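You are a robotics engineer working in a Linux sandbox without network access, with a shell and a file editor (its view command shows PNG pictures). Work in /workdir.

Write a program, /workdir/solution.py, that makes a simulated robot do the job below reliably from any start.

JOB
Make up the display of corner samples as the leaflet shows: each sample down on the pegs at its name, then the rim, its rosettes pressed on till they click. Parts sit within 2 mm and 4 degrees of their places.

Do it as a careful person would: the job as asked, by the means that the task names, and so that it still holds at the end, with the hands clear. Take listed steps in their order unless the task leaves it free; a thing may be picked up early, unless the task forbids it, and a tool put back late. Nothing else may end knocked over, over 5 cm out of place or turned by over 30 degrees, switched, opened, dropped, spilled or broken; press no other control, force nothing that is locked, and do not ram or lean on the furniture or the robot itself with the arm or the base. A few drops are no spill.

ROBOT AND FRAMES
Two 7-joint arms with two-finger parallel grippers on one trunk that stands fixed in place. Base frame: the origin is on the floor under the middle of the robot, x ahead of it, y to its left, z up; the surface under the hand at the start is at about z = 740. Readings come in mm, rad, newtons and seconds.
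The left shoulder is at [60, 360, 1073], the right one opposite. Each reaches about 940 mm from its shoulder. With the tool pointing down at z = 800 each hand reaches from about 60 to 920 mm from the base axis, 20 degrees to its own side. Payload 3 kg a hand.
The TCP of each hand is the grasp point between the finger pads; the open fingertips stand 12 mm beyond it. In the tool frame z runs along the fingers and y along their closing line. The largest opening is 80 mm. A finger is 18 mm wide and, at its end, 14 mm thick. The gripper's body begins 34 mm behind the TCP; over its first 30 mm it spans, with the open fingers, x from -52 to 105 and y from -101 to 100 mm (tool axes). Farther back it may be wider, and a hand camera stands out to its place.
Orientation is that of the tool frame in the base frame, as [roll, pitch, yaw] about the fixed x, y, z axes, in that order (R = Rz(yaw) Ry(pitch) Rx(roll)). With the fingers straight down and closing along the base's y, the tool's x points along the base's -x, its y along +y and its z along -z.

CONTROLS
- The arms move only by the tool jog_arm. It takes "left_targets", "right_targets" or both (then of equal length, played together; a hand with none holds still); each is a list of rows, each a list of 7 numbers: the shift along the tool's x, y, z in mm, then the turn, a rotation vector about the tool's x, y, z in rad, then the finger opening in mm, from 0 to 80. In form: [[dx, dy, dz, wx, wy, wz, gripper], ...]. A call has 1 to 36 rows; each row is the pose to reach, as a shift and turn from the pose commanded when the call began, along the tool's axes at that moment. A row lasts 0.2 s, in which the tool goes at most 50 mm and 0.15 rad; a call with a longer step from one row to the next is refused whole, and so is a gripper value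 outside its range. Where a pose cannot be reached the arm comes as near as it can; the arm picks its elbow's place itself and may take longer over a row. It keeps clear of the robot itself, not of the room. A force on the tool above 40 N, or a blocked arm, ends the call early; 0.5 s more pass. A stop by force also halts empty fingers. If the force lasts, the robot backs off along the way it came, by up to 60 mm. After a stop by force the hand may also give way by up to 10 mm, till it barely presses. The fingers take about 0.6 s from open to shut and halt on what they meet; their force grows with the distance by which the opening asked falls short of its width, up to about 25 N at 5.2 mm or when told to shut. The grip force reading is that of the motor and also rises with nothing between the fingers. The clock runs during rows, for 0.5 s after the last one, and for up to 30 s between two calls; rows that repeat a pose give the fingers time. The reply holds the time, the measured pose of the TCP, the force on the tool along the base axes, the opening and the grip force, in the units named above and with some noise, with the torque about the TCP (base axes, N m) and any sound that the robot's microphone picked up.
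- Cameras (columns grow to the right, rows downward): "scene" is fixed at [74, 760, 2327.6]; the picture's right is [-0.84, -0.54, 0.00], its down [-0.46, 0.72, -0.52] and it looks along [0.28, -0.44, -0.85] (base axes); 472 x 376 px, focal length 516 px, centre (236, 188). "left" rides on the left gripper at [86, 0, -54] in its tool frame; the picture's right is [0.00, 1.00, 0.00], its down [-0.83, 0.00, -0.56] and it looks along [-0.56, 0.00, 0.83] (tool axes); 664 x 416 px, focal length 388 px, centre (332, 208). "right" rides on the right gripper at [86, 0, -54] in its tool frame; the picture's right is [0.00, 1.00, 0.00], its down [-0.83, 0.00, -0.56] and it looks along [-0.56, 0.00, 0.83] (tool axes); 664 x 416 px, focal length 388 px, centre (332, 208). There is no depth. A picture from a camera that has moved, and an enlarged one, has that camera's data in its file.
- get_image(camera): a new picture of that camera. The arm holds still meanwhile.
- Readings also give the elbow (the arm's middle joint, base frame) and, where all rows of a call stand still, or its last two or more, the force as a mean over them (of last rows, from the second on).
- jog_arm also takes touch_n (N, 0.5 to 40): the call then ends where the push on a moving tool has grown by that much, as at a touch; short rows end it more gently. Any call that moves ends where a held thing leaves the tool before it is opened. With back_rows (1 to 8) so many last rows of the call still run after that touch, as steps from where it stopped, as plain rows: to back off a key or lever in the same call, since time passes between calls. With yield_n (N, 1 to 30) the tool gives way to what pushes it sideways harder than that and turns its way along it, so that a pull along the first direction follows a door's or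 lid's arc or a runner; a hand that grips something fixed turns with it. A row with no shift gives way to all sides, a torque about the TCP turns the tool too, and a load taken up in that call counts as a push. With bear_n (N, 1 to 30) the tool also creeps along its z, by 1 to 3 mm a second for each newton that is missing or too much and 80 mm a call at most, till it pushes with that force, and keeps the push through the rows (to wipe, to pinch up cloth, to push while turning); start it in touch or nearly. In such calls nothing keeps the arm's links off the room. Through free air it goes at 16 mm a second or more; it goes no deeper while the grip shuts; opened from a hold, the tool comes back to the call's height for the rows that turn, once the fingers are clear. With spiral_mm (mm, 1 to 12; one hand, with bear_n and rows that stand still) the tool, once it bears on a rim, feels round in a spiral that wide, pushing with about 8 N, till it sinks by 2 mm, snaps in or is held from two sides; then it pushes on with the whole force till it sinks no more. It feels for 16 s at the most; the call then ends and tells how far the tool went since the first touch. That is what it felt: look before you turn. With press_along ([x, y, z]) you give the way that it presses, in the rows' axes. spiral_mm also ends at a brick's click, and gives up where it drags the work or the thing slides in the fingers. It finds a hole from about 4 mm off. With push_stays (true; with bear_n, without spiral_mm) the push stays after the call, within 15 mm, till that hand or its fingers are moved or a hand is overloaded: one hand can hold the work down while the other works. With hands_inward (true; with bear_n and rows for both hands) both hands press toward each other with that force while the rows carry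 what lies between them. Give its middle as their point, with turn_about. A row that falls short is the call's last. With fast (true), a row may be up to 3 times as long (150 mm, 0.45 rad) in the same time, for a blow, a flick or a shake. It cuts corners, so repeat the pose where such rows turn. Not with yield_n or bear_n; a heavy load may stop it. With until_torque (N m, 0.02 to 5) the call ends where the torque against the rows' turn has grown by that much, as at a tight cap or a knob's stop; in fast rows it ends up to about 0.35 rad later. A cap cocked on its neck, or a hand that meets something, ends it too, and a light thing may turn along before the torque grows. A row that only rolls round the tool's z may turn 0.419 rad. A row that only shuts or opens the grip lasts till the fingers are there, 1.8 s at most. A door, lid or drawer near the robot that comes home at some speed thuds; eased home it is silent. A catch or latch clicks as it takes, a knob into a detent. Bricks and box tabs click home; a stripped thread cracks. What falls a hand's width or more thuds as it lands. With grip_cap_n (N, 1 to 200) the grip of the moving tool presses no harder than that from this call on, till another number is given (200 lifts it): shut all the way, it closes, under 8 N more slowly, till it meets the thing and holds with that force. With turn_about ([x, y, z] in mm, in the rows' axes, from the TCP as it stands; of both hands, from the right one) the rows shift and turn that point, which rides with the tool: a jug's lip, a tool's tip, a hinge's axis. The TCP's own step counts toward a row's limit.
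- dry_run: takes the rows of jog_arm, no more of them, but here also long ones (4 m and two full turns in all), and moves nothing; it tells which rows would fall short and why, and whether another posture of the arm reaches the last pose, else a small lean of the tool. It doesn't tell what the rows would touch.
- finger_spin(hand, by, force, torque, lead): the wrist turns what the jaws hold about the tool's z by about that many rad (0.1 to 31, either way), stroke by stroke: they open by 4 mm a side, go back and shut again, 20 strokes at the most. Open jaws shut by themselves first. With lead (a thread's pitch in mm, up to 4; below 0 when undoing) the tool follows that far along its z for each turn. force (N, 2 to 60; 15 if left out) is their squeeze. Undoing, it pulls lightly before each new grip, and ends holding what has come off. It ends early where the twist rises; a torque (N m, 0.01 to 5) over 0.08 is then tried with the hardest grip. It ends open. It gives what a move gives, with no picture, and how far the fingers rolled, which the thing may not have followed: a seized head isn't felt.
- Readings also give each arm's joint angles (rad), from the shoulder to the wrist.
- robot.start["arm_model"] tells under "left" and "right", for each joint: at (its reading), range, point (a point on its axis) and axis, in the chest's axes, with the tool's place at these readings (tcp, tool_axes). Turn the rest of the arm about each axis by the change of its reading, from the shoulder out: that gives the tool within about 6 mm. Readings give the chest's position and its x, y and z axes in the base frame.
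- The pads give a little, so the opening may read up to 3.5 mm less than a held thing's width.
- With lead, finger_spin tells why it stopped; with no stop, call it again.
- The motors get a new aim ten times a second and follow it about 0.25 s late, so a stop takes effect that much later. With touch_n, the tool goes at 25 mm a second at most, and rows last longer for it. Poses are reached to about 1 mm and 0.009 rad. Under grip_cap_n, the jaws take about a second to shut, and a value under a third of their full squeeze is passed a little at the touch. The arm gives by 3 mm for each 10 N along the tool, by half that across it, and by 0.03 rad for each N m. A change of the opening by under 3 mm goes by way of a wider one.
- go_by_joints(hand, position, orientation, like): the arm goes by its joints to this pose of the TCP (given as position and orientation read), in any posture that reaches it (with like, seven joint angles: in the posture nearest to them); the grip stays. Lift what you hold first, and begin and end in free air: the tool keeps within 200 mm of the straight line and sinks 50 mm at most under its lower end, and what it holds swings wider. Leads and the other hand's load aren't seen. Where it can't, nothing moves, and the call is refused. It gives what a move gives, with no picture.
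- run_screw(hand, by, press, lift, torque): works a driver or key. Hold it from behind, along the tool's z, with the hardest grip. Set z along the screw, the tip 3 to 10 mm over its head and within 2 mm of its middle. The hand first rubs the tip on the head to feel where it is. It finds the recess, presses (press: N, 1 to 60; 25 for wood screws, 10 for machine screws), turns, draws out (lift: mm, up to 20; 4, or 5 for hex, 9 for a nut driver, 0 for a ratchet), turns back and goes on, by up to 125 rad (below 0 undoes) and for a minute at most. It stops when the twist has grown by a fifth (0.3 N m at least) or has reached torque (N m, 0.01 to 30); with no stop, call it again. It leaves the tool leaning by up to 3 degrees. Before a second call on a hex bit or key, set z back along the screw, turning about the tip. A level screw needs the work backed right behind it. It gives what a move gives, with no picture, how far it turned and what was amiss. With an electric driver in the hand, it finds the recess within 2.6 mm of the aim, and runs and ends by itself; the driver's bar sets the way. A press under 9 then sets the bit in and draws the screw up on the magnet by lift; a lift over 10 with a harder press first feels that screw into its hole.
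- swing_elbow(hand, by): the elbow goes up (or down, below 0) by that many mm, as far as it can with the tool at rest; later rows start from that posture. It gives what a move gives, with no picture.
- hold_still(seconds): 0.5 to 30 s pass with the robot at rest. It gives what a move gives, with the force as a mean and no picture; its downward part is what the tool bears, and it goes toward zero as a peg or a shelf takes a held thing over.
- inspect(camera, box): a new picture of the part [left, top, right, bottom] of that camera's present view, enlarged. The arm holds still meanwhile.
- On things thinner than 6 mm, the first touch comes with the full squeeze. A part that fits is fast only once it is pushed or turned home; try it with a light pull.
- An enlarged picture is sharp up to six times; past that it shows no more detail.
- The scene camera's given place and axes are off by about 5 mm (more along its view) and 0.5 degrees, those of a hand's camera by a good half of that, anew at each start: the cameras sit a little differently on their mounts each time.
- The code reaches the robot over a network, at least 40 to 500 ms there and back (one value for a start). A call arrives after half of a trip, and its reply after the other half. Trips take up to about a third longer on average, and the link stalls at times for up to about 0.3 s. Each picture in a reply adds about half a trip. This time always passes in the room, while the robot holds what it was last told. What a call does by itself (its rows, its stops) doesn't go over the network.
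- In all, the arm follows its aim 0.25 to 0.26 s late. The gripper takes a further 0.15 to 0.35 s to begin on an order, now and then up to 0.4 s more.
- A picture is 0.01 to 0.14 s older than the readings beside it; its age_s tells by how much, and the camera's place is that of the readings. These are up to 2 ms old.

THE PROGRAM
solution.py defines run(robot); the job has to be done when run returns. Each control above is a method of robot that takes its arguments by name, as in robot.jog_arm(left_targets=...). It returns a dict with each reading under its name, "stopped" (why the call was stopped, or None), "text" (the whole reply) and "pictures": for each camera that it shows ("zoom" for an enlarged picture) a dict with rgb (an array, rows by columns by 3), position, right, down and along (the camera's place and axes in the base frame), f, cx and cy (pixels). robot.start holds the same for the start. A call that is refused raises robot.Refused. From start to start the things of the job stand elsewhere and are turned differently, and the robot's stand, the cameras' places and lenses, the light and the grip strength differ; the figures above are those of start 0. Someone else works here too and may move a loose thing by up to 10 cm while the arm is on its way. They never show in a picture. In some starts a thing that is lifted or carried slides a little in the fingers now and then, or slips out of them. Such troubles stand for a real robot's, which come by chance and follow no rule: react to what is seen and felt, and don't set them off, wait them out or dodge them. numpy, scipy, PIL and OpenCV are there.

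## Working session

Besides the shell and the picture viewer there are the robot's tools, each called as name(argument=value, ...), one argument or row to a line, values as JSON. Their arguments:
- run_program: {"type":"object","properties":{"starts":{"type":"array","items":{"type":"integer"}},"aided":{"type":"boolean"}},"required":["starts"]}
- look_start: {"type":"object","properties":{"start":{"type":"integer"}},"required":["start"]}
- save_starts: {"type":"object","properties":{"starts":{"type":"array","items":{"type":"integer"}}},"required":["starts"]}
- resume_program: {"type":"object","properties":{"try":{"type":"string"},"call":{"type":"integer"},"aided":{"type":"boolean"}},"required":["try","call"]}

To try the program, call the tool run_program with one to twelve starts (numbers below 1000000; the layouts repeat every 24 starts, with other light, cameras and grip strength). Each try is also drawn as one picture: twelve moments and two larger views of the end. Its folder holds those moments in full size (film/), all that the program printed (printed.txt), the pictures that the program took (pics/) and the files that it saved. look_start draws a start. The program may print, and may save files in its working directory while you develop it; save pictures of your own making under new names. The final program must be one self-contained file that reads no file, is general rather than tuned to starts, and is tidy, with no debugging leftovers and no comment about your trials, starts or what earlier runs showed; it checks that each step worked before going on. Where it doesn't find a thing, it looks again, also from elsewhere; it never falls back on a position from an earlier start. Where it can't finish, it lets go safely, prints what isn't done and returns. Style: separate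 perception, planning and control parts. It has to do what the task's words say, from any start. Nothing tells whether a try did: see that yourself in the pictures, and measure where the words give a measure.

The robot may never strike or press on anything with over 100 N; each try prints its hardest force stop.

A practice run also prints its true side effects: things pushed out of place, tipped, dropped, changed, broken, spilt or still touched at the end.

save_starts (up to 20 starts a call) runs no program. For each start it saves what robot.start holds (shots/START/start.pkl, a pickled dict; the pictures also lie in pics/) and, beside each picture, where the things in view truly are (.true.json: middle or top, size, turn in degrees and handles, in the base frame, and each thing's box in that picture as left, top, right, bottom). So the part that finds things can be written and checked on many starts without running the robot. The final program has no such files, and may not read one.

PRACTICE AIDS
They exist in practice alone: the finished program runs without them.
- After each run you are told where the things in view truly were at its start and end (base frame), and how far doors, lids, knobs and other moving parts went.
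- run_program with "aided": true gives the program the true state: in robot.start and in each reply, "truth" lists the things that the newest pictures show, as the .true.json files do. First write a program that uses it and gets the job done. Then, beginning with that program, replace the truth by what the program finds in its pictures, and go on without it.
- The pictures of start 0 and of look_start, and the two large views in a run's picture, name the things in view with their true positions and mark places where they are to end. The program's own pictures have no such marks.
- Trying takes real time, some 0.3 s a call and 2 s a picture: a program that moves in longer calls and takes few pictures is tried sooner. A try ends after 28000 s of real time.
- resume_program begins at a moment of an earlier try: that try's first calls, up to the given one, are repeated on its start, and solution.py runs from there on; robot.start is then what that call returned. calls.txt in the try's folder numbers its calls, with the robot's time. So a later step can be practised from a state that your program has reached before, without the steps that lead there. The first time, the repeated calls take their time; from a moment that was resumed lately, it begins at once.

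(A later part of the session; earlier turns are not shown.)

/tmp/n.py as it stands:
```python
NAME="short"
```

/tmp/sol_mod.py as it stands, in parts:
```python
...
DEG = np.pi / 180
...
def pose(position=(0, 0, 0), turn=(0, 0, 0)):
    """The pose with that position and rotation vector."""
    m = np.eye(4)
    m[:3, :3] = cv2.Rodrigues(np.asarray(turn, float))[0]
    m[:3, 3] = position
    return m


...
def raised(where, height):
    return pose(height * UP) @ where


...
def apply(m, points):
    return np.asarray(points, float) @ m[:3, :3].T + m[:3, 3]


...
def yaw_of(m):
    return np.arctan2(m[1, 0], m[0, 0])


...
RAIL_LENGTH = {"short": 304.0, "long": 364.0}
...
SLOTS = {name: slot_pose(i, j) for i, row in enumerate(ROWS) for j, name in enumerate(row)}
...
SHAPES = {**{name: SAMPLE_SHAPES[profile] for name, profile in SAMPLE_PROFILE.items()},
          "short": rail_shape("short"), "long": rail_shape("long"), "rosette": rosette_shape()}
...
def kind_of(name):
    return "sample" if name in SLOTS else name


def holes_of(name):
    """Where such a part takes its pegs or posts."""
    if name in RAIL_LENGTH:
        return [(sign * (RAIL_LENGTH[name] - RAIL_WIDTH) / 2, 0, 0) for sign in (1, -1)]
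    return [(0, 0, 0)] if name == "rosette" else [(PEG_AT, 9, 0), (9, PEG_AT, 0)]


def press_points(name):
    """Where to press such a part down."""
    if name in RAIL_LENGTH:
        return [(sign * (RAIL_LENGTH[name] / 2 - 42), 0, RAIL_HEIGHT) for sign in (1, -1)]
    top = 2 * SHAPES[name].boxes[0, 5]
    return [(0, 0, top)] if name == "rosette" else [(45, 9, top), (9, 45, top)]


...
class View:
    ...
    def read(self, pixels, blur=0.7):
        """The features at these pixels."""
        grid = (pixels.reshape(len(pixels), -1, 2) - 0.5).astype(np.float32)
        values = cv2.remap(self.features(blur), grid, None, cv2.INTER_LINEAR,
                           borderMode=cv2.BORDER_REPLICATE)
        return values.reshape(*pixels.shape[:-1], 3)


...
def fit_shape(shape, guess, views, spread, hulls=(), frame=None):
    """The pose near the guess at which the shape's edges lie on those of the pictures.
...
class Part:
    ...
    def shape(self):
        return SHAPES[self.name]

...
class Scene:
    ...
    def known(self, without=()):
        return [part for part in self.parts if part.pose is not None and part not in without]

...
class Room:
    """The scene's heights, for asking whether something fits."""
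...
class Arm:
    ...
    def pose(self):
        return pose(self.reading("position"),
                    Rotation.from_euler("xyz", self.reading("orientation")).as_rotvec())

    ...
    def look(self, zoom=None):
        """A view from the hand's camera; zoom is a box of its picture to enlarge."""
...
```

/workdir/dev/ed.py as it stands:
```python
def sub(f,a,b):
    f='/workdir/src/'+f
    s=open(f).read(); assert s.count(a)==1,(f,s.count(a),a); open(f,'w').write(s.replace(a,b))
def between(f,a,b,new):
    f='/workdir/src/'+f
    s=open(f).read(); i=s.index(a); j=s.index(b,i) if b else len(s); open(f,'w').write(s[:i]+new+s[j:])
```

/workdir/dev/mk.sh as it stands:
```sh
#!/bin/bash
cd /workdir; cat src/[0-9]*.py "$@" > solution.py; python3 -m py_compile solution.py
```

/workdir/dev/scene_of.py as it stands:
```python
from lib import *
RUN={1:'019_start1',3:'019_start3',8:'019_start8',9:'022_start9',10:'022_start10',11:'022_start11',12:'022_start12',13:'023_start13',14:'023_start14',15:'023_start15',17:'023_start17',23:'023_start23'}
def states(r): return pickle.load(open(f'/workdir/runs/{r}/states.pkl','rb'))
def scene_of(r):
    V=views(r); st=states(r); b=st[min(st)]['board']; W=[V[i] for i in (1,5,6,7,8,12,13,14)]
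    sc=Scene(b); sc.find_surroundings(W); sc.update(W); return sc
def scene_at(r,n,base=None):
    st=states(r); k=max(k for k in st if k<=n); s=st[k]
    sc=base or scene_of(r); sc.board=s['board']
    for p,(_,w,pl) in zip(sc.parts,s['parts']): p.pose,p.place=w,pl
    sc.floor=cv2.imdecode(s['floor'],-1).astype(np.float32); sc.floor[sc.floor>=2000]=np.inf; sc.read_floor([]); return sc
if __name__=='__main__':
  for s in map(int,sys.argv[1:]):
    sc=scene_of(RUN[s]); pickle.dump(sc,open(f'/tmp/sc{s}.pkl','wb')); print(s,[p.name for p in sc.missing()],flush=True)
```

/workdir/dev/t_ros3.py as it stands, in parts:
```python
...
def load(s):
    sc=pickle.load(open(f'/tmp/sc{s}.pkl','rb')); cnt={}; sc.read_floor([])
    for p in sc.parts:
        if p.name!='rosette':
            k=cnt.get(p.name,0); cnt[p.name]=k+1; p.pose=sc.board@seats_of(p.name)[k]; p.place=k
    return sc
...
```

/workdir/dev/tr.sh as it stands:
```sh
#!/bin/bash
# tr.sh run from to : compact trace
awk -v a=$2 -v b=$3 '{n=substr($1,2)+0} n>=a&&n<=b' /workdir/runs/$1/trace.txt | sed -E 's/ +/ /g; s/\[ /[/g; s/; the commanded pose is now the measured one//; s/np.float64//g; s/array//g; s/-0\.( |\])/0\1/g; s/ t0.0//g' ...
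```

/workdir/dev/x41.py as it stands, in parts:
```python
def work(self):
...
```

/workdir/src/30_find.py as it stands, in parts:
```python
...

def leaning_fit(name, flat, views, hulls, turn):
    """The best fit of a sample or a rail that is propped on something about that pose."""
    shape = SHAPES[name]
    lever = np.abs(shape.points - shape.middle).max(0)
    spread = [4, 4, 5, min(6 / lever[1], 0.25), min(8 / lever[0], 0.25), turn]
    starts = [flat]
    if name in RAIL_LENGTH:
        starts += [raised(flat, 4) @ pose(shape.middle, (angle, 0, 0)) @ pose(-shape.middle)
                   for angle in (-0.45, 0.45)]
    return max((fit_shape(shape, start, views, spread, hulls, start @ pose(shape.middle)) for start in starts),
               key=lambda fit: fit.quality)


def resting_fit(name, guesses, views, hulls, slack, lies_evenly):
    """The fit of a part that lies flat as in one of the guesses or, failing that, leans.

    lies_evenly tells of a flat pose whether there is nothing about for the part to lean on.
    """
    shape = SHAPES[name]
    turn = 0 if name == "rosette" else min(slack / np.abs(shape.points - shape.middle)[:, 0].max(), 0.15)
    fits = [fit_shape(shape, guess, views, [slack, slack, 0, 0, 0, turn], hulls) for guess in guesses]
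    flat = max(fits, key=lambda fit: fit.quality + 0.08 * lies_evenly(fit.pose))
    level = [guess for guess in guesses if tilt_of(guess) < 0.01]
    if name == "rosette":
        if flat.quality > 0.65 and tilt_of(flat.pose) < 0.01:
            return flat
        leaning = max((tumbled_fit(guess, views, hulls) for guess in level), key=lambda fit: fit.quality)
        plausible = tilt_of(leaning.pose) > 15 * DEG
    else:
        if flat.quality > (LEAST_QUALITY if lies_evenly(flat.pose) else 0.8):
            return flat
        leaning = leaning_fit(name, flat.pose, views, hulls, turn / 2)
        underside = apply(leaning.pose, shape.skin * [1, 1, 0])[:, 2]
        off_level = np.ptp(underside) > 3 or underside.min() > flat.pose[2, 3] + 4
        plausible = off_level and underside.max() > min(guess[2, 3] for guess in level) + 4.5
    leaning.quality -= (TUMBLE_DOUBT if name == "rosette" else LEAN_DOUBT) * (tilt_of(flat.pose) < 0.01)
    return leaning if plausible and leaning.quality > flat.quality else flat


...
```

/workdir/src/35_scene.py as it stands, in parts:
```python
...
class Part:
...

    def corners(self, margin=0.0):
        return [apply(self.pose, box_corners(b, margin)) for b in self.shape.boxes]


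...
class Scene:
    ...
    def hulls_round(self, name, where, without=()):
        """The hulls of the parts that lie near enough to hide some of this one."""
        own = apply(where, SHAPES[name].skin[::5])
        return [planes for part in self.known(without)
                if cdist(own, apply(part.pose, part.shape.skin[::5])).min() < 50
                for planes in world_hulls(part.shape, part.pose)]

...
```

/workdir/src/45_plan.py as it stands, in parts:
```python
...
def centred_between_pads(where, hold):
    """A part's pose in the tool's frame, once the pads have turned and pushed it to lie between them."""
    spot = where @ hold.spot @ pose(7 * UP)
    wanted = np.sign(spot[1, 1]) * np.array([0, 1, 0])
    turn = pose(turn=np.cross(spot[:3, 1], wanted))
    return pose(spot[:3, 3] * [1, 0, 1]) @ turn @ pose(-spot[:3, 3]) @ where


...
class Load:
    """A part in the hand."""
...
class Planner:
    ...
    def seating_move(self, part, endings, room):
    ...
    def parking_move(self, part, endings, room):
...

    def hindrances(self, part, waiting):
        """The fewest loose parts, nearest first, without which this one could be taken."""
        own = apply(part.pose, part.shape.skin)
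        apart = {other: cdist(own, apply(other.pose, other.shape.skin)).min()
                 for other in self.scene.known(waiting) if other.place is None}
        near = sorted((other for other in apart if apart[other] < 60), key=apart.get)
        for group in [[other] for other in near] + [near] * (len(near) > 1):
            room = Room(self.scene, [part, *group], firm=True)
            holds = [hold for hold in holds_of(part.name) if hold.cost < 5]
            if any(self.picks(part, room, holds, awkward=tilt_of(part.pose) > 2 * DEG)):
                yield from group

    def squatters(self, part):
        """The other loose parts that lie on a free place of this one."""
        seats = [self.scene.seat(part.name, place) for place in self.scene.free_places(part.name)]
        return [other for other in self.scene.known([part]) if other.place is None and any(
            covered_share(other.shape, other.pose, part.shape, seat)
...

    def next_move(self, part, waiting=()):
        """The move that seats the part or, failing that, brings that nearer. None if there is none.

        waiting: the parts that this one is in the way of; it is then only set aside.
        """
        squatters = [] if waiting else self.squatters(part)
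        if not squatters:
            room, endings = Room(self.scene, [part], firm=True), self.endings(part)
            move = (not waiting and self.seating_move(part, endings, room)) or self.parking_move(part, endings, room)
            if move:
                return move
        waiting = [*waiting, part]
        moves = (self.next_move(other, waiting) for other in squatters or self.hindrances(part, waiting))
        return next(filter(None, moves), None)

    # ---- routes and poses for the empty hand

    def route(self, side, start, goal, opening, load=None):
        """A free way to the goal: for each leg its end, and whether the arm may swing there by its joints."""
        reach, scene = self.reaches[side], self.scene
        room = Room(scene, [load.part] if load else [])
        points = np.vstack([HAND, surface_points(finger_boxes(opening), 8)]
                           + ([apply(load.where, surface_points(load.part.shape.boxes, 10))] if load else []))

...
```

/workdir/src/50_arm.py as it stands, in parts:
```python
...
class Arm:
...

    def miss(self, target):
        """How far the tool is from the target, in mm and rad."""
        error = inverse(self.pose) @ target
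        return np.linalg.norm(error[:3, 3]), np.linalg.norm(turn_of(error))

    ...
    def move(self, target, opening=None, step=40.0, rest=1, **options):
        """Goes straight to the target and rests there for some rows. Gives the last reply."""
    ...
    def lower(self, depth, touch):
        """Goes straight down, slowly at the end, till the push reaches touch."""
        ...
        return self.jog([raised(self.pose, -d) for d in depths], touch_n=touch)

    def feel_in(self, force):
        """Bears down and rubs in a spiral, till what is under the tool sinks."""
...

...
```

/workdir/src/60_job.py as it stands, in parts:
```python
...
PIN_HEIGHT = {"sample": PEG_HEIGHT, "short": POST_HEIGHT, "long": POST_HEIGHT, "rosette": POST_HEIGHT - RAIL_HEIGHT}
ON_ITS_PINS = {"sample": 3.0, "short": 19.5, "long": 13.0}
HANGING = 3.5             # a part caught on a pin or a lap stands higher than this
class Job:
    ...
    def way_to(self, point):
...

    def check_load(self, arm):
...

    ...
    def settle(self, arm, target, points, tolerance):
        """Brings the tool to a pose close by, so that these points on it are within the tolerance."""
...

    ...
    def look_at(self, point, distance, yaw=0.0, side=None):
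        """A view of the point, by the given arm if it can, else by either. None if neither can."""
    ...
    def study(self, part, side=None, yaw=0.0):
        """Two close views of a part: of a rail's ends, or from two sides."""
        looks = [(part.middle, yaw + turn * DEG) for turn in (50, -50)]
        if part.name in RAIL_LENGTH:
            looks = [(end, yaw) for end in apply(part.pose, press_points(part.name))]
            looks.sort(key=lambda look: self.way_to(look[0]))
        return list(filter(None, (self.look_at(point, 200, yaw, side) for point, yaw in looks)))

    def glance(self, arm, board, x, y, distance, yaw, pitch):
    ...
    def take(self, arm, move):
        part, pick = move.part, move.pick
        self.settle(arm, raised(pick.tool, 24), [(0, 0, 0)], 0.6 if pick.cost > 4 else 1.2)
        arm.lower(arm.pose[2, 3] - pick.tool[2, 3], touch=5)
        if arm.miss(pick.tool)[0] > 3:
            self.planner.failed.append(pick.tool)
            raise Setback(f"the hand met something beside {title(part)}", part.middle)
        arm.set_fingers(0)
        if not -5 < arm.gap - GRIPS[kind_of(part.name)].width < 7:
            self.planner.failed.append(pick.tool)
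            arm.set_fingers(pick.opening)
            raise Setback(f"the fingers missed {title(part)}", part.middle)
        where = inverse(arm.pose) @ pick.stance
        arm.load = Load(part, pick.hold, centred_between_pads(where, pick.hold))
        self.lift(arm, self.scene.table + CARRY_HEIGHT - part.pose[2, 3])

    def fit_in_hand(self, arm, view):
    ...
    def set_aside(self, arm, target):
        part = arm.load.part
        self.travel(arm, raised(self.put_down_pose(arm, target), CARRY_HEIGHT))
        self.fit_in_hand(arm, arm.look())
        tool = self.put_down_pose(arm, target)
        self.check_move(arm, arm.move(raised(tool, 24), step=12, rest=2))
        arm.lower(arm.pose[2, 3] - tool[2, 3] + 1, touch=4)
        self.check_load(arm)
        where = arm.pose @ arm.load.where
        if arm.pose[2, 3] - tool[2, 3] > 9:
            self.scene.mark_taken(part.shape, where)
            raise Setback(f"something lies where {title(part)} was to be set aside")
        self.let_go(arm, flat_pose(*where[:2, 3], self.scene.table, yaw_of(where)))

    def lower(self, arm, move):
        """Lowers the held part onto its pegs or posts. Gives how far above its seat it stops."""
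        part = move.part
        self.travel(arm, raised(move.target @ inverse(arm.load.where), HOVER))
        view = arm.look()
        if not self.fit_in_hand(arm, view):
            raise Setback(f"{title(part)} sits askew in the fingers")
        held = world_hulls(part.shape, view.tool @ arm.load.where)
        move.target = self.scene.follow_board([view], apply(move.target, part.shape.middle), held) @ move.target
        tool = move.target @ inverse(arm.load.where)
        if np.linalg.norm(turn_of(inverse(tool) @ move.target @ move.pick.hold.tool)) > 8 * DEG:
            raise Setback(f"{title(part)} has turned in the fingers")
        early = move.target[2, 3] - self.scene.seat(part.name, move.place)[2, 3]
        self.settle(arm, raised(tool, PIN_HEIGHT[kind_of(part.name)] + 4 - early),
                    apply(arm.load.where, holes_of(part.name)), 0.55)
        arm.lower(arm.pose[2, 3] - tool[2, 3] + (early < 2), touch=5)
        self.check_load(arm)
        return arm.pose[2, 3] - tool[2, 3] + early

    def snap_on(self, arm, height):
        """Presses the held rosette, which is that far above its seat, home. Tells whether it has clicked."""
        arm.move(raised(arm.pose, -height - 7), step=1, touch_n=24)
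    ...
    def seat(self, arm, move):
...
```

View /workdir/view/m.png

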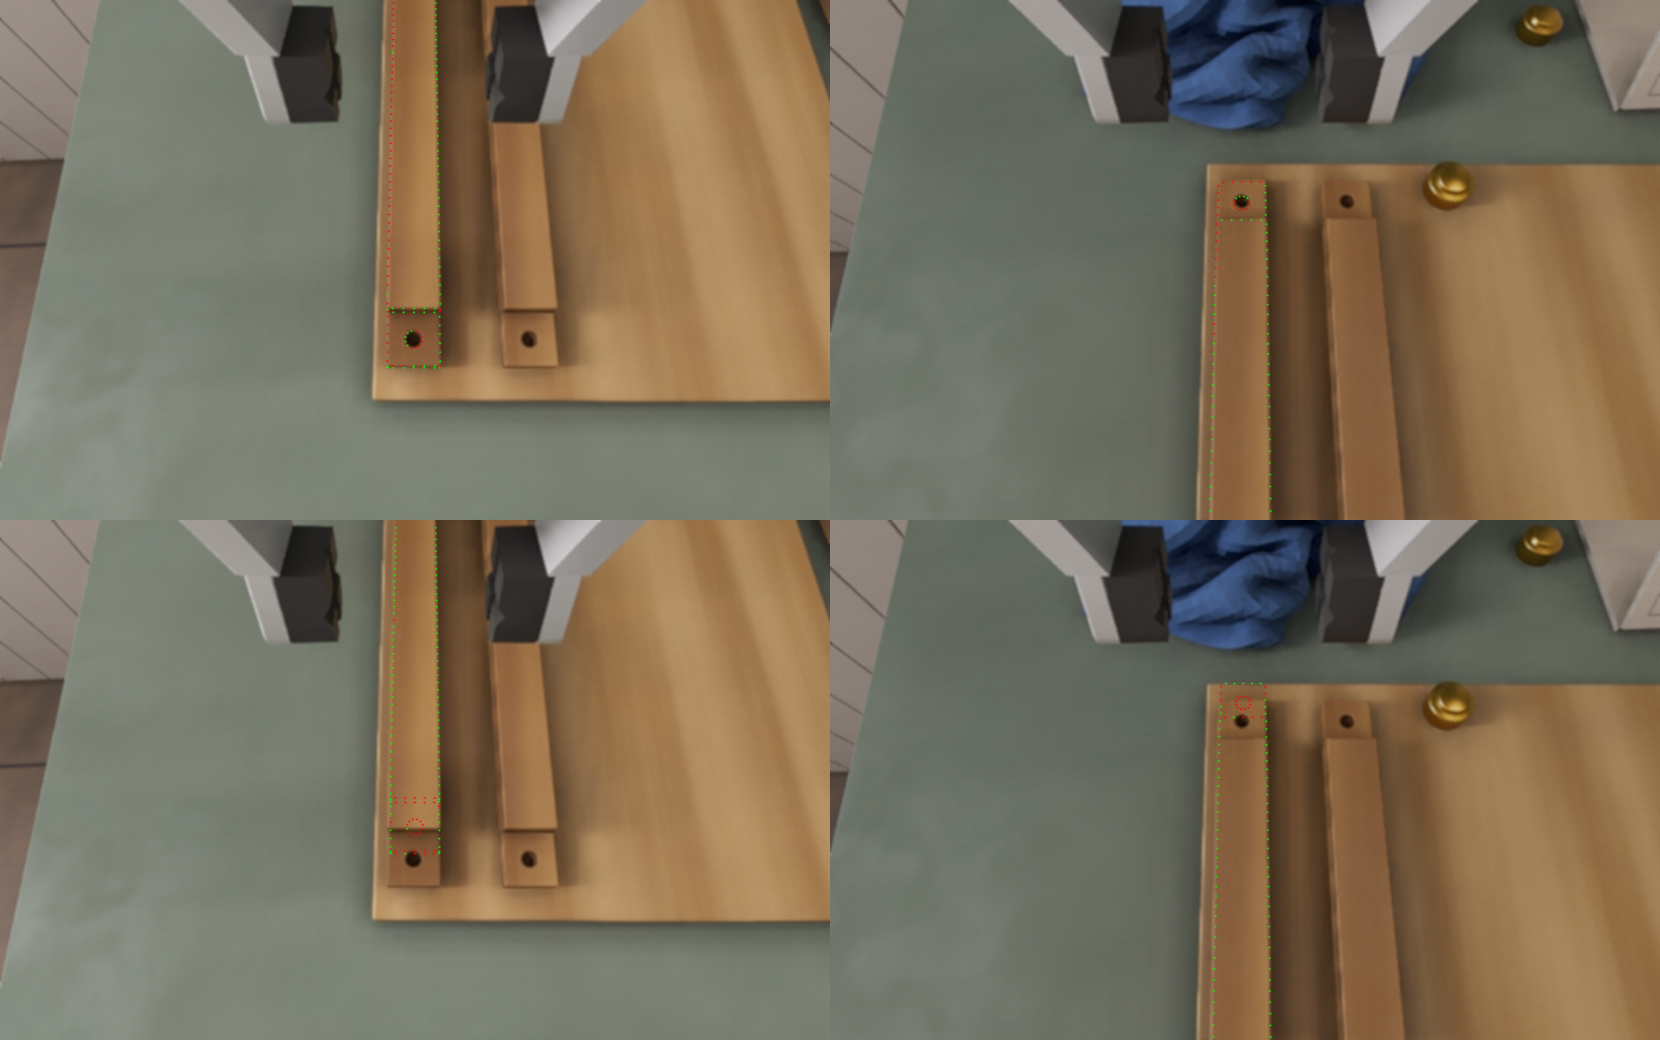

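```bash
cd /workdir/dev; cp -r ../src /tmp/src_bak3; cat > /tmp/e.py <<'E'
from ed import *
sub('60_job.py','''        """Two close views of a part: of a rail's ends, or from two sides."""
        looks = [(part.middle, yaw + turn * DEG) for turn in (50, -50)]
        if part.name in RAIL_LENGTH:
            looks = [(end, yaw) for end in apply(part.pose, press_points(part.name))]
            looks.sort(key=lambda look: self.way_to(look[0]))
        return list(filter(None, (self.look_at(point, 200, yaw, side) for point, yaw in looks)))
''','''        """Two close views of a part from two sides; of a rail, one of each end."""
        points = [part.middle] * 2
        if part.name in RAIL_LENGTH:
            points = sorted(apply(part.pose, press_points(part.name)), key=self.way_to)
        return list(filter(None, (self.look_at(point, 200, yaw + turn * DEG, side)
                                  for point, turn in zip(points, (50, -50)))))
''')
sub('30_find.py','''def leaning_fit(''','''def slid_fit(name, fit, views, hulls):
    """The best of this fit and of those farther along the part, where most of its edges fit as well."""
    ways = np.eye(3)[:2 if name in SLOTS else 1]
    fits = [fit_shape(SHAPES[name], fit.pose @ pose(way * far), views, [4, 4, 0, 0, 0, 0.01], hulls)
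            for way in ways for far in (-16, -8, 8, 16)]
    best = max(fits, key=lambda fit: fit.quality)
    return best if best.quality > fit.quality + 0.03 else fit


def leaning_fit(''')
sub('30_find.py','''    else:
        if flat.quality > (LEAST''','''    else:
        if flat.quality < 0.75:
            flat = slid_fit(name, flat, views, hulls)
        if flat.quality > (LEAST''')
sub('45_plan.py','''    def hindrances(self, part, waiting):
        """The fewest loose parts, nearest first, without which this one could be taken."""
        own = apply(part.pose, part.shape.skin)
        apart = {other: cdist(own, apply(other.pose, other.shape.skin)).min()
                 for other in self.scene.known(waiting) if other.place is None}
        near = sorted((other for other in apart if apart[other] < 60), key=apart.get)
''','''    def neighbours(self, points, distance, waiting):
        """The loose parts within that distance of the points, nearest first."""
        apart = {other: cdist(points, apply(other.pose, other.shape.skin)).min()
                 for other in self.scene.known(waiting) if other.place is None}
        return sorted((other for other in apart if apart[other] < distance), key=apart.get)

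    def suspects(self, part, waiting):
        """The loose parts beside the grips that went wrong on this one, once there are several."""
        own = apply(part.pose, part.shape.skin)
        spots = [tool[:3, 3] for tool in self.failed if cdist(own, [tool[:3, 3]]).min() < 15]
        return self.neighbours(spots, 45, waiting) if spots[1:] else []

    def hindrances(self, part, waiting):
        """The fewest loose parts, nearest first, without which this one could be taken."""
        near = self.neighbours(apply(part.pose, part.shape.skin), 60, waiting)
''')
between('45_plan.py','''        squatters = [] if waiting else self.squatters(part)''','''    # ---- routes and poses''','''        def first_of(others):
            return next(filter(None, (self.next_move(other, [*waiting, part]) for other in others)), None)

        if not waiting and (squatters := self.squatters(part)):
            return first_of(squatters)
        room, endings = Room(self.scene, [part], firm=True), self.endings(part)
        return (first_of(self.suspects(part, [*waiting, part]))
                or (not waiting and self.seating_move(part, endings, room))
                or self.parking_move(part, endings, room)
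                or first_of(self.hindrances(part, [*waiting, part])))

''')
E
cat ed.py; ./py /tmp/e.py; sed -n '/def next_move/,/---- routes/p' ../src/45_plan.py
cat > /tmp/w.py <<'E'
from scene_of import *
import time
for r in ('033_start24','033_start35'):
    t=time.time(); sc=scene_of(r); print(r,round(time.time()-t,1))
    for p in sc.parts: print(' ',p.name,p.pose[:3,3] if p.pose is not None else None,p.pose is not None and round(yaw_of(p.pose)/DEG,1),end=';')
    print()
E
./py /tmp/w.py
```

```text
def sub(f,a,b):
    f='/workdir/src/'+f
    s=open(f).read(); assert s.count(a)==1,(f,s.count(a),a); open(f,'w').write(s.replace(a,b))
def between(f,a,b,new):
    f='/workdir/src/'+f
    s=open(f).read(); i=s.index(a); j=s.index(b,i) if b else len(s); open(f,'w').write(s[:i]+new+s[j:])
    def next_move(self, part, waiting=()):
        """The move that seats the part or, failing that, brings that nearer. None if there is none.

        waiting: the parts that this one is in the way of; it is then only set aside.
        """
        def first_of(others):
            return next(filter(None, (self.next_move(other, [*waiting, part]) for other in others)), None)

        if not waiting and (squatters := self.squatters(part)):
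            return first_of(squatters)
        room, endings = Room(self.scene, [part], firm=True), self.endings(part)
        return (first_of(self.suspects(part, [*waiting, part]))
                or (not waiting and self.seating_move(part, endings, room))
                or self.parking_move(part, endings, room)
                or first_of(self.hindrances(part, [*waiting, part])))

    # ---- routes and poses for the empty hand
033_start24 57.9
  gold [626.   214.8  750.45] 136.9;  black [ 738.93 -345.68  750.45] 135.1;  red [762.39 219.05 750.45] 136.9;  white [ 829.98 -345.67  750.45] 135.1;  green [ 602.32 -345.56  750.45] 135.0;  walnut [717.18 217.31 750.45] 137.2;  blue [ 693.69 -345.5   750.45] 135.0;  silver [580.26 212.55 750.45] 136.8;  orange [ 647.86 -345.41  750.45] 135.3;  plum [807.74 220.05 750.45] 136.8;  pine [ 784.5  -345.6   750.45] 135.0;  pink [671.93 215.82 750.45] 136.9;  short [655.03 310.31 750.45] 1.9;  short [653.47 358.4  750.45] 1.7;  long [ 679.17 -440.47  750.45] -0.1;  long [ 679.37 -488.75  750.45] -0.0;  rosette [ 920.61 -331.17  739.45] 0.0;  rosette [863.25 191.9  739.45] -0.0;  rosette [ 868.86 -370.18  745.87] -10.2;  rosette [806.31 266.57 750.45] -0.0;
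033_start35 61.8
  gold [629.27 212.3  751.64] 132.4;  black [ 739.93 -346.1   751.64] 135.1;  red [765.93 204.7  751.64] 132.2;  white [ 830.66 -345.63  751.64] 135.3;  green [ 603.43 -346.    751.64] 135.1;  walnut [720.63 206.81 751.64] 132.3;  blue [ 694.49 -346.1   751.63] 135.1;  silver [583.64 213.65 751.64] 132.0;  orange [ 649.15 -346.53  751.64] 134.9;  plum [811.33 202.28 751.63] 132.0;  pine [ 785.21 -345.65  751.64] 135.3;  pink [675.05 209.67 751.63] 132.4;  short [666.64 304.91 751.64] 177.2;  short [668.93 352.81 751.64] 177.0;  long [ 679.92 -441.    751.64] 0.1;  long [ 643.96 -565.48  740.64] 164.3;  rosette [820.21 247.83 740.64] 0.0;  rosette [ 928.66 -323.85  740.64] 0.0;  rosette [ 886.88 -387.27  740.64] 0.0;  rosette [914.92 174.46 740.64] 0.0;
```

```bash
cd /workdir/dev; cat > /tmp/e.py <<'E'
from ed import *
sub('45_plan.py','''        own = apply(part.pose, part.shape.skin)
        spots = [tool[:3, 3] for tool in self.failed if cdist(own, [tool[:3, 3]]).min() < 15]
        return self.neighbours(spots, 45, waiting) if spots[1:] else []
''','''        spots = [tool[:3, 3] for tool in self.failed if part.distance([tool[:3, 3]]) < 15]
        return self.neighbours(spots, 45, waiting) if spots[1:] else []

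    def forget_grips(self, part):
        """With this part gone, the grips that went wrong beside it may work."""
        self.failed = [tool for tool in self.failed if part.distance([tool[:3, 3]]) > 45]
''')
sub('45_plan.py','''        apart = {other: cdist(points, apply(other.pose, other.shape.skin)).min()
                 for other in self.scene.known(waiting) if other.place is None}
''','''        apart = {other: other.distance(points) for other in self.scene.known(waiting) if other.place is None}
''')
sub('35_scene.py','''    def corners(self, margin=0.0):''','''    def distance(self, points):
        """From its top to the nearest of these points."""
        return cdist(points, apply(self.pose, self.shape.skin)).min()

    def corners(self, margin=0.0):''')
sub('35_scene.py','''        return [planes for part in self.known(without)
                if cdist(own, apply(part.pose, part.shape.skin[::5])).min() < 50
''','''        return [planes for part in self.known(without) if part.distance(own) < 48
''')
sub('60_job.py','''        arm.load = Load(part, pick.hold, centred_between_pads(where, pick.hold))
''','''        arm.load = Load(part, pick.hold, centred_between_pads(where, pick.hold))
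        self.planner.forget_grips(part)
''')
E
./py /tmp/e.py; cd ..;  dev/mk.sh dev/dbg.py /tmp/rest.py dev/x41.py /tmp/n.py
```

```text
(no output)
```

resume_program(
  try="033_start35",
  call=485,
)

```text
start 35: the program ran to its end; ended at 945 s after 76 calls; force stops 0; side effects: none; picture: runs/036_start35/film.png
truly, at the start (base frame, mm): gold corner sample middle [569.0, 215.0, 761.0], turned 132.0 degrees; black corner sample middle [679.0, -346.0, 760.0], turned 135.0 degrees; red corner sample middle [706.0, 208.0, 761.0], turned 132.0 degrees; white corner sample middle [770.0, -346.0, 761.0], turned 135.0 degrees; green corner sample middle [543.0, -346.0, 760.0], turned 135.0 degrees; brown corner sample middle [660.0, 210.0, 761.0], turned 132.0 degrees; blue corner sample middle [634.0, -346.0, 761.0], turned 135.0 degrees; silver corner sample middle [524.0, 217.0, 761.0], turned 132.0 degrees; orange corner sample middle [588.0, -346.0, 760.0], turned 135.0 degrees; purple corner sample middle [751.0, 205.0, 761.0], turned 132.0 degrees; beige corner sample middle [725.0, -346.0, 760.0], turned 135.0 degrees; pink corner sample middle [615.0, 212.0, 761.0], turned 132.0 degrees; short rim rail middle [666.0, 305.0, 758.0], turned -3.0 degrees; long rim rail middle [680.0, -441.0, 758.0], turned 0.0 degrees; short rim rail middle [669.0, 353.0, 758.0], turned -3.0 degrees; long rim rail middle [643.0, -565.0, 747.0], turned 164.0 degrees
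truly, at the end (base frame, mm): gold corner sample middle [718.0, 23.0, 764.0], turned -135.0 degrees; black corner sample middle [719.0, -22.0, 763.0], turned -135.0 degrees; red corner sample middle [719.0, -67.0, 764.0], turned -135.0 degrees; white corner sample middle [720.0, -113.0, 764.0], turned -134.0 degrees; green corner sample middle [720.0, -158.0, 763.0], turned -135.0 degrees; brown corner sample middle [720.0, -204.0, 764.0], turned -134.0 degrees; blue corner sample middle [588.0, 23.0, 764.0], turned -134.0 degrees; silver corner sample middle [588.0, -23.0, 764.0], turned -135.0 degrees; orange corner sample middle [588.0, -68.0, 763.0], turned -134.0 degrees; purple corner sample middle [589.0, -114.0, 764.0], turned -135.0 degrees; beige corner sample middle [589.0, -159.0, 763.0], turned -135.0 degrees; pink corner sample middle [589.0, -205.0, 764.0], turned -135.0 degrees; short rim rail middle [666.0, 305.0, 758.0], turned -3.0 degrees; long rim rail middle [680.0, -441.0, 758.0], turned 0.0 degrees; short rim rail middle [439.0, 83.0, 747.0], turned -90.0 degrees; long rim rail middle [643.0, -565.0, 747.0], turned 164.0 degrees
[2. 0.] xy [[2.0, -0.8], [2.0, -1.1]] h 21.1 -> 0.2 early 0.0 moved [-2.6  1.6] [ 0.5 -3.5 -0.1] F [-0.2  0.2  0.4] 7.2 it sank and bears again, or is held from two sides; the commanded pose None
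[-1.4  1.4] xy [[-0.5, 0.5], [-0.5, 0.9]] went in 0.8
[-0. -2.] xy [[-1.3, -0.3], [-1.3, -0.3]] h 19.3 -> 0.1 early 0.0 moved [-2.   1.3] [ 0.2 -0.4 -0.3] F [0.6 1.  1.3] 9.1 it sank and bears again, or is held from two sides; the commanded pose None
[1.4 1.4] xy [[1.4, 1.3], [1.4, 0.6]] h 21.1 -> -0.0 early 0.0 moved [-3.3 -0.5] [ 0.2 -0.5  0.3] F [ 0.2 -0.3  0.8] 6.7 it sank and bears again, or is held from two sides; the commanded pose None
[-2.  0.] xy [[-2.5, 1.5], [-2.5, 1.0]] went in 0.0
[ 1.4 -1.4] xy [[0.1, -1.9], [0.1, -1.7]] h 21.0 -> 10.7 early 0.0 moved [-1.6  0.1] [-0.3 -1.3  0.8] F [-0.6  0.8  0.2] 5.8 it sank and bears again, or is held from two sides; the commanded pose None
[0. 2.] xy [[-0.1, 1.0], [-0.1, 2.3]] h 19.9 -> -0.5 early 0.0 moved [-0.3 -0.7] [ 0.1 -0.   0. ] F [-0.4 -0.6  0. ] 4.0 it sank and bears again, or is held from two sides; the commanded pose None
[-1.4 -1.4] xy [[-0.9, -0.1], [-0.9, -1.8]] went in 14.8
Stopped: test over.
Not done: a short rail, a short rail, a long rail, a long rail, a rosette, a rosette, a rosette, a rosette.
```

```bash
cd /workdir; dev/tr.sh 036_start35 0 600 130 | grep -E "inhand|board|refit"; cd dev; ./py restore.py 033_start35 694; cd ..; echo 'NAME="rosette"' > /tmp/n.py; dev/mk.sh dev/dbg.py /tmp/rest.py dev/x41.py /tmp/n.py
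```

```text
[490] refit short True [-0.6 -0.2 0. ] r[0. 0. 0] q0.58 pics [0, 1]
[493] refit short True [0. 0 0.] r[0 0 0.] q0.58 pics [2, 0, 1]
[501] inhand True d [0. 0. 0.7] r [0.0, 0.1, 0.09] [0.97, 0.97] pic 3
[501] board [0.3 -0.1] 0.7 0.65
[508] inhand True d [0. 0 0.9] r [-0.0, 2.74, -0.1] [0.96, 0.97] pic 4
[508] board [0. 0] 0.2 0.65
[516] inhand True d [0 -0.1 -0.5] r [0.0, 0.03, 0.04] [0.97, 0.97] pic 5
[516] board [0. 0.] 0.0 0.66
[523] inhand True d [0. 0. 0.2] r [-0.0, 0.25, 0.0] [0.97, 0.88] pic 6
[523] board [-0.9 0.1] 3.6 0.66
[529] inhand True d [0. 0 0.2] r [0.0, 0.49, 0.21] [0.97, 0.96] pic 7
[529] board [0 0.] 0.3 0.67
[534] inhand True d [0. 0. -0.2] r [-0.0, 0.11, 0.0] [0.96, 0.96] pic 8
[534] board [-0.2 0. ] 0.5 0.66
[541] inhand True d [0. 0. -0.3] r [0.0, -2.08, -0.23] [0.96, 0.97] pic 9
[541] board [0 0.] -0.0 0.66
[549] inhand True d [0 0. 0.7] r [-0.0, -0.2, 0.09] [0.97, 0.9] pic 10
[549] board [0. 0.] -0.0 0.66
[556] inhand True d [0. -0.3 0.2] r [0.0, 3.64, 0.12] [0.94, 0.96] pic 11
states at [56, 85, 139, 186, 214, 220, 241, 258, 282, 321, 352, 386, 402, 436, 475, 485, 522, 569, 620, 655, 694, 718, 762, 811, 835, 845] using 694
```

resume_program(
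  try="033_start35",
  call=694,
)

```text
start 35: the program ran to its end; ended at 1213 s after 32 calls; force stops 0; side effects: none; picture: runs/037_start35/film.png
truly, at the start (base frame, mm): gold corner sample middle [569.0, 215.0, 761.0], turned 132.0 degrees; black corner sample middle [679.0, -346.0, 760.0], turned 135.0 degrees; red corner sample middle [706.0, 208.0, 761.0], turned 132.0 degrees; white corner sample middle [770.0, -346.0, 761.0], turned 135.0 degrees; green corner sample middle [543.0, -346.0, 760.0], turned 135.0 degrees; brown corner sample middle [660.0, 210.0, 761.0], turned 132.0 degrees; blue corner sample middle [634.0, -346.0, 761.0], turned 135.0 degrees; silver corner sample middle [524.0, 217.0, 761.0], turned 132.0 degrees; orange corner sample middle [588.0, -346.0, 760.0], turned 135.0 degrees; purple corner sample middle [751.0, 205.0, 761.0], turned 132.0 degrees; beige corner sample middle [725.0, -346.0, 760.0], turned 135.0 degrees; pink corner sample middle [615.0, 212.0, 761.0], turned 132.0 degrees; short rim rail middle [666.0, 305.0, 758.0], turned -3.0 degrees; long rim rail middle [680.0, -441.0, 758.0], turned 0.0 degrees; short rim rail middle [669.0, 353.0, 758.0], turned -3.0 degrees; long rim rail middle [643.0, -565.0, 747.0], turned 164.0 degrees
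truly, at the end (base frame, mm): gold corner sample middle [720.0, 22.0, 764.0], turned -135.0 degrees; black corner sample middle [721.0, -23.0, 763.0], turned -135.0 degrees; red corner sample middle [720.0, -68.0, 764.0], turned -135.0 degrees; white corner sample middle [720.0, -114.0, 764.0], turned -135.0 degrees; green corner sample middle [720.0, -159.0, 763.0], turned -135.0 degrees; brown corner sample middle [720.0, -205.0, 764.0], turned -135.0 degrees; blue corner sample middle [589.0, 23.0, 764.0], turned -135.0 degrees; silver corner sample middle [589.0, -23.0, 764.0], turned -135.0 degrees; orange corner sample middle [590.0, -68.0, 763.0], turned -134.0 degrees; purple corner sample middle [590.0, -114.0, 764.0], turned -135.0 degrees; beige corner sample middle [589.0, -159.0, 763.0], turned -135.0 degrees; pink corner sample middle [589.0, -205.0, 764.0], turned -135.0 degrees; short rim rail middle [655.0, -237.0, 761.0], turned -180.0 degrees; long rim rail middle [514.0, -66.0, 761.0], turned 90.0 degrees; short rim rail middle [655.0, 105.0, 761.0], turned 0.0 degrees; long rim rail middle [796.0, -66.0, 761.0], turned -90.0 degrees
[2. 0.] xy [[2.4, 0.4]] h 6.1 -> -0.7 early 0.0 moved [-3.   0.5] [0.4 0.  0.1] F [-1.  -0.7  1. ] 5.1  it sank and bears again, or is held from two sides; the commanded pos snap
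Stopped: test over.
Not done: a rosette, a rosette, a rosette, a rosette.
```

```bash
cd /workdir; grep -h -B1 " snap " runs/0{19,2?,3?}_start*/trace.txt | grep -v '^--' | grep -v '!!' | sed -E 's/ +/ /g; s/F \[[^]]*\]//' | cut -c1-70 | paste - - | head -40; grep -h -B3 " snap " runs/033_start41/trace.txt | cut -c1-200 | head -30
```

```text
[486] snap True [ 0.9 0.3 -0.7] 	[503] lowered -0.5  T [0.01, -0.03, 0.01] xy [ 0.3 -0. ] al (1, 0.16)
[504] snap False [ 0.3 -0. -0.5] 	[513] snap True [-0.3 -0.3 -0.5] 
[549] snap True [-0.1 0.5 -1.1] 	[572] lowered 6.5  T [0.0, 0.01, -0.01] xy [0.5 0. ] al (2, 0.37)
[573] snap False [ 3. -0.2 5.2] 	[580] snap True [-0.4 1.7 -0.9] 
[556] snap True [-1. 0.3 -0.5] 	[576] lowered 6.7  T [0.0, 0.0, -0.02] xy [-0.2 0.1] al (1, 0.46)
[577] snap False [0.9 0.1 6.5] 	[586] snap True [-0.6 -0.1 -0.5] 
[605] lowered 6.4  T [0.05, 0.01, 0.01] xy [ 0.3 -0.2] al (2, 0.43)	[606] snap False [3.3 0.7 2.1] 
[493] snap True [-0.6 0.5 -0.8] 	[514] lowered -0.1  T [-0.09, -0.02, 0.0] xy [ 0.1 -0.6] al (1, 0.38)
[515] snap False [ 0.2 -0.6 -0.2] 	[521] lowered -0.2  T [-0.1, -0.01, -0.02] xy [ 0.2 -0.2] al (1, 0.48)
[522] snap False [ 0.8 -0.5 -1.1] 	[530] snap True [ 0.6 -0.3 -1. ] 
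[553] snap True [-0.9 0.2 -0.7] 	[576] lowered -0.3  T [0.03, 0.07, 0.0] xy [ 0.1 -0.3] al (3, 0.63)
[577] snap False [ 0.1 -0.4 -0.3] 	[583] lowered -0.3  T [-0.03, -0.05, 0.0] xy [0.1 0.1] al (1, 0.19)
[584] snap False [ 0.2 0.1 -0.3] 	[591] snap True [ 0.5 0.1 -0.4] 
[506] lowered -0.6  T [0.12, 0.02, -0.04] xy [ 0.1 -0. ] al (1, 0.58)	[507] snap False [ 0.1 -0. -0.6] 
[514] lowered -0.5  T [0.02, -0.01, -0.01] xy [0.2 0.3] al (2, 0.45)	[515] snap False [ 0.2 0.3 -0.5] 
[521] lowered -0.5  T [-0.07, 0.01, 0.03] xy [0. 0.4] al (1, 0.13)	[522] snap False [ 0. 0.4 -0.5] 
[547] snap True [-1. -0.2 -0.8] 	[584] lowered 6.7  T [-0.02, 0.04, -0.04] xy [ 0.1 -0. ] al (3, 0.39)
[585] snap False [-0.1 0.2 -1.2] 	[592] lowered 5.1  T [0.0, -0.02, 0.04] xy [-0.1 0.1] al (2, 0.53)
[593] snap False [ 1.3 0. -1.2] 	[599] lowered -0.9  T [0.07, 0.0, -0.02] xy [-0.5 -0.4] al (1, 0.3)
[600] snap False [-0.4 -0.3 -1.3] 	[623] lowered 6.3  T [0.03, -0.01, -0.01] xy [-0.8 -0.2] al (1, 0.53)
[624] snap False [ 3.1 -1.2 2.2] 	[707] lowered -0.6  xy [-0.1 -0.1] al (1, 0.35)
[708] snap True [ 0. 0. -0.6] 	[735] snap True [ 0.8 1.8 -0.6] 
[766] snap True [-0.2 0. -1.1] 	[805] lowered 0.1  xy [-0.4 -0.1] al (1, 0.25)
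[806] snap True [ 0.1 0. -0. ] 	[531] snap True [-0.8 0.2 -0.8] 
[558] lowered -0.2  xy [ 0.1 -0.5] al (4, 0.23)	[559] snap True [ 0.1 0. -0.2] 
[656] lowered -0.7  xy [0.7 0.6] al (2, 0.27)	[657] snap True [-0.4 0.2 -0.8] 
[681] lowered 6.4  xy [0.5 0.4] al (1, 0.6)	[682] snap False [ 1.4 -0.7 0.4] 
[710] lowered -0.6  xy [0.1 0.3] al (2, 0.45)	[711] snap True [ 0.8 0.1 -1.5] 
[736] lowered 0.2  xy [0.1 0.4] al (1, 0.58)	[737] snap True [ 0.9 0.3 -1.5] 
[777] snap True [-0.6 1.2 -0.8] 	[547] lowered -0.6  xy [-0.1 -0.2] al (1, 0.37)
[548] snap True [ 0. 0. -0.6] 	[574] lowered -0.4  xy [ 0.5 -0.1] al (2, 0.48)
[575] snap True [ 0. 0. -0.5] 	[599] lowered -0.6  xy [-1.2 -0. ] al (2, 0.61)
[600] snap True [ 0.1 0. -0.7] 	[642] lowered -0.4  xy [-0.3 -0. ] al (1, 0.59)
[643] snap True [ 0. -0.1 -0.4] 	[636] lowered -0.7  xy [ 0.3 -0.2] al (2, 0.48)
[637] snap True [ 0. 0. -0.7] 	[568] snap True [-0.7 0.3 -0.3] 
[592] snap True [-0.3 -0.2 -0.4] 	[636] snap True [-0.1 0.2 -0.9] 
[679] snap True [-0.4 0.3 -0.6] 	[713] lowered -0.5  xy [-0.4 0.6] al (1, 0.44)
[714] snap True [ 0. 0. -0.5] 	[757] lowered -0.6  xy [0.4 0.1] al (1, 0.6)
[758] snap True [ 0.3 0. -1. ] 	[807] snap True [ 0.4 -0.3 -0.9] 
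[831] snap True [ 0.1 -0.2 -1.3] 	[531] snap True [-0.2 -0.1 -0.9] 
[527]   board [-0.9  0.5] 3.6 0.77
[530]   lowered 0.4 F [-0.8 -0.7  2. ] xy [ 1.2 -0.4] al (2, 0.62)
[531]    !! 900.7 None {'heard': 'snap'}
[531]   snap True [-0.2 -0.1 -0.9] F [-9.3  3.8 13.1]
--
[553]   board [-0.3  0.1] 1.3 0.68
[556]   lowered 0.6 F [ 1.7 -2.5  1. ] xy [0.9 0.2] al (2, 0.18)
[557]    !! 956.1 None {'heard': 'snap'}
[557]   snap True [ 0.3 -0.4 -1.1] F [-3.2  1.9 15.6]
--
[579]   inhand True d [ 0.1 -0.   0. ] r [-0.0, -0.0, -0.0] [0.82, 0.89] pic 113
[579]   board [ 1.4 -2. ] -1.3 0.63
[583]   lowered 6.0 F [ 1.  -0.1  0.2] xy [0.1 0.4] al (3, 0.33)
[584]   snap False [-1.1  1.  -2.3] F [-7.1 -2.1 11.7]
[589]   inhand True d [-0.5 -0.2  4.1] r [0.0, -1.69, 0.0] [0.64, 0.9] pic 115
[589]   board [ 0.2 -0.2] 0.3 0.63
[592]   lowered 8.2 F [ 0.1 -0.1  0.2] xy [ 0.3 -0.3] al (2, 0.36)
[593]   snap False [0.8 0.6 1.5] F [-1.8 -0.6 13.5]
--
[620]   board [-1.3  0.9] 1.2 0.67
[622]    !! 1055.1 stopped in row 6 (right hand): the force on the tool changed by as much as was asked; the commanded pose now lies on the row's line, as far along as the tool got {'heard': 'snap'}
[622]   lowered -0.5 F [ 0.6  0.8 -3.3] xy [-0.2  0.3] al (1, 0.49)
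[623]   snap True [ 0.4 -0.2 -1.6] F [-3.9 -1.5 12.3]
--
[680]   board [-0.8 -0.2] -4.9 0.71
[683]    !! 1165.7 stopped in row 6 (right hand): the force on the tool changed by as much as was asked; the commanded pose now lies on the row's line, as far along as the tool got {'heard': 'snap'}
[683]   lowered -0.6 F [-0.1 -1.   1.4] xy [ 0.7 -0.1] al (2, 0.12)
[684]   snap True [ 0.1  0.  -0.8] F [-5.8 -2.4 10.6]
```

```bash
cd /workdir/dev; cat > /tmp/e.py <<'E'
from ed import *
sub('60_job.py','''        early = move.target[2, 3] - self.scene.seat(part.name, move.place)[2, 3]
        self.settle(arm, raised(tool, PIN_HEIGHT[kind_of(part.name)] + 4 - early),
                    apply(arm.load.where, holes_of(part.name)), 0.55)
        arm.lower(arm.pose[2, 3] - tool[2, 3] + (early < 2), touch=5)
        self.check_load(arm)
        return arm.pose[2, 3] - tool[2, 3] + early
''','''        early = move.target[2, 3] - self.scene.seat(part.name, move.place)[2, 3]
        home, kind = raised(tool, -early), kind_of(part.name)
        self.settle(arm, raised(home, PIN_HEIGHT[kind] + 4), apply(arm.load.where, holes_of(part.name)), 0.55)
        arm.lower(arm.above(tool) + (early < 2), touch=5)
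        if early < 2 and ON_ITS_PINS[kind] < arm.above(home) < PIN_HEIGHT[kind] + 2.5:
            arm.feel_in(5)
        self.check_load(arm)
        return arm.above(home)
''')
sub('60_job.py','''ON_ITS_PINS = {"sample": 3.0, "short": 19.5, "long": 13.0}''','''ON_ITS_PINS = {"sample": 3.0, "short": 19.5, "long": 13.0, "rosette": 3.0}''')
sub('50_arm.py','''    def miss(self, target):''','''    def above(self, target):
        return self.pose[2, 3] - target[2, 3]

    def miss(self, target):''')
f='/workdir/src/60_job.py'; s=open(f).read()
s=s.replace('arm.pose[2, 3] - tool[2, 3]','arm.above(tool)').replace('arm.pose[2, 3] - pick.tool[2, 3]','arm.above(pick.tool)')
open(f,'w').write(s)
E
./py /tmp/e.py; cd ..; grep -n "above(" src/60_job.py; dev/mk.sh dev/dbg.py
```

```text
210:        arm.lower(arm.above(pick.tool), touch=5)
264:        arm.lower(arm.above(tool) + 1, touch=4)
267:        if arm.above(tool) > 9:
287:        arm.lower(arm.above(tool) + (early < 2), touch=5)
288:        if early < 2 and ON_ITS_PINS[kind] < arm.above(home) < PIN_HEIGHT[kind] + 2.5:
291:        return arm.above(home)
320:        arm.lower(arm.above(tool) + Arm.GIVE * force, touch=force)
322:            if arm.above(tool) > HANGING:
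324:        height = arm.above(tool)
```

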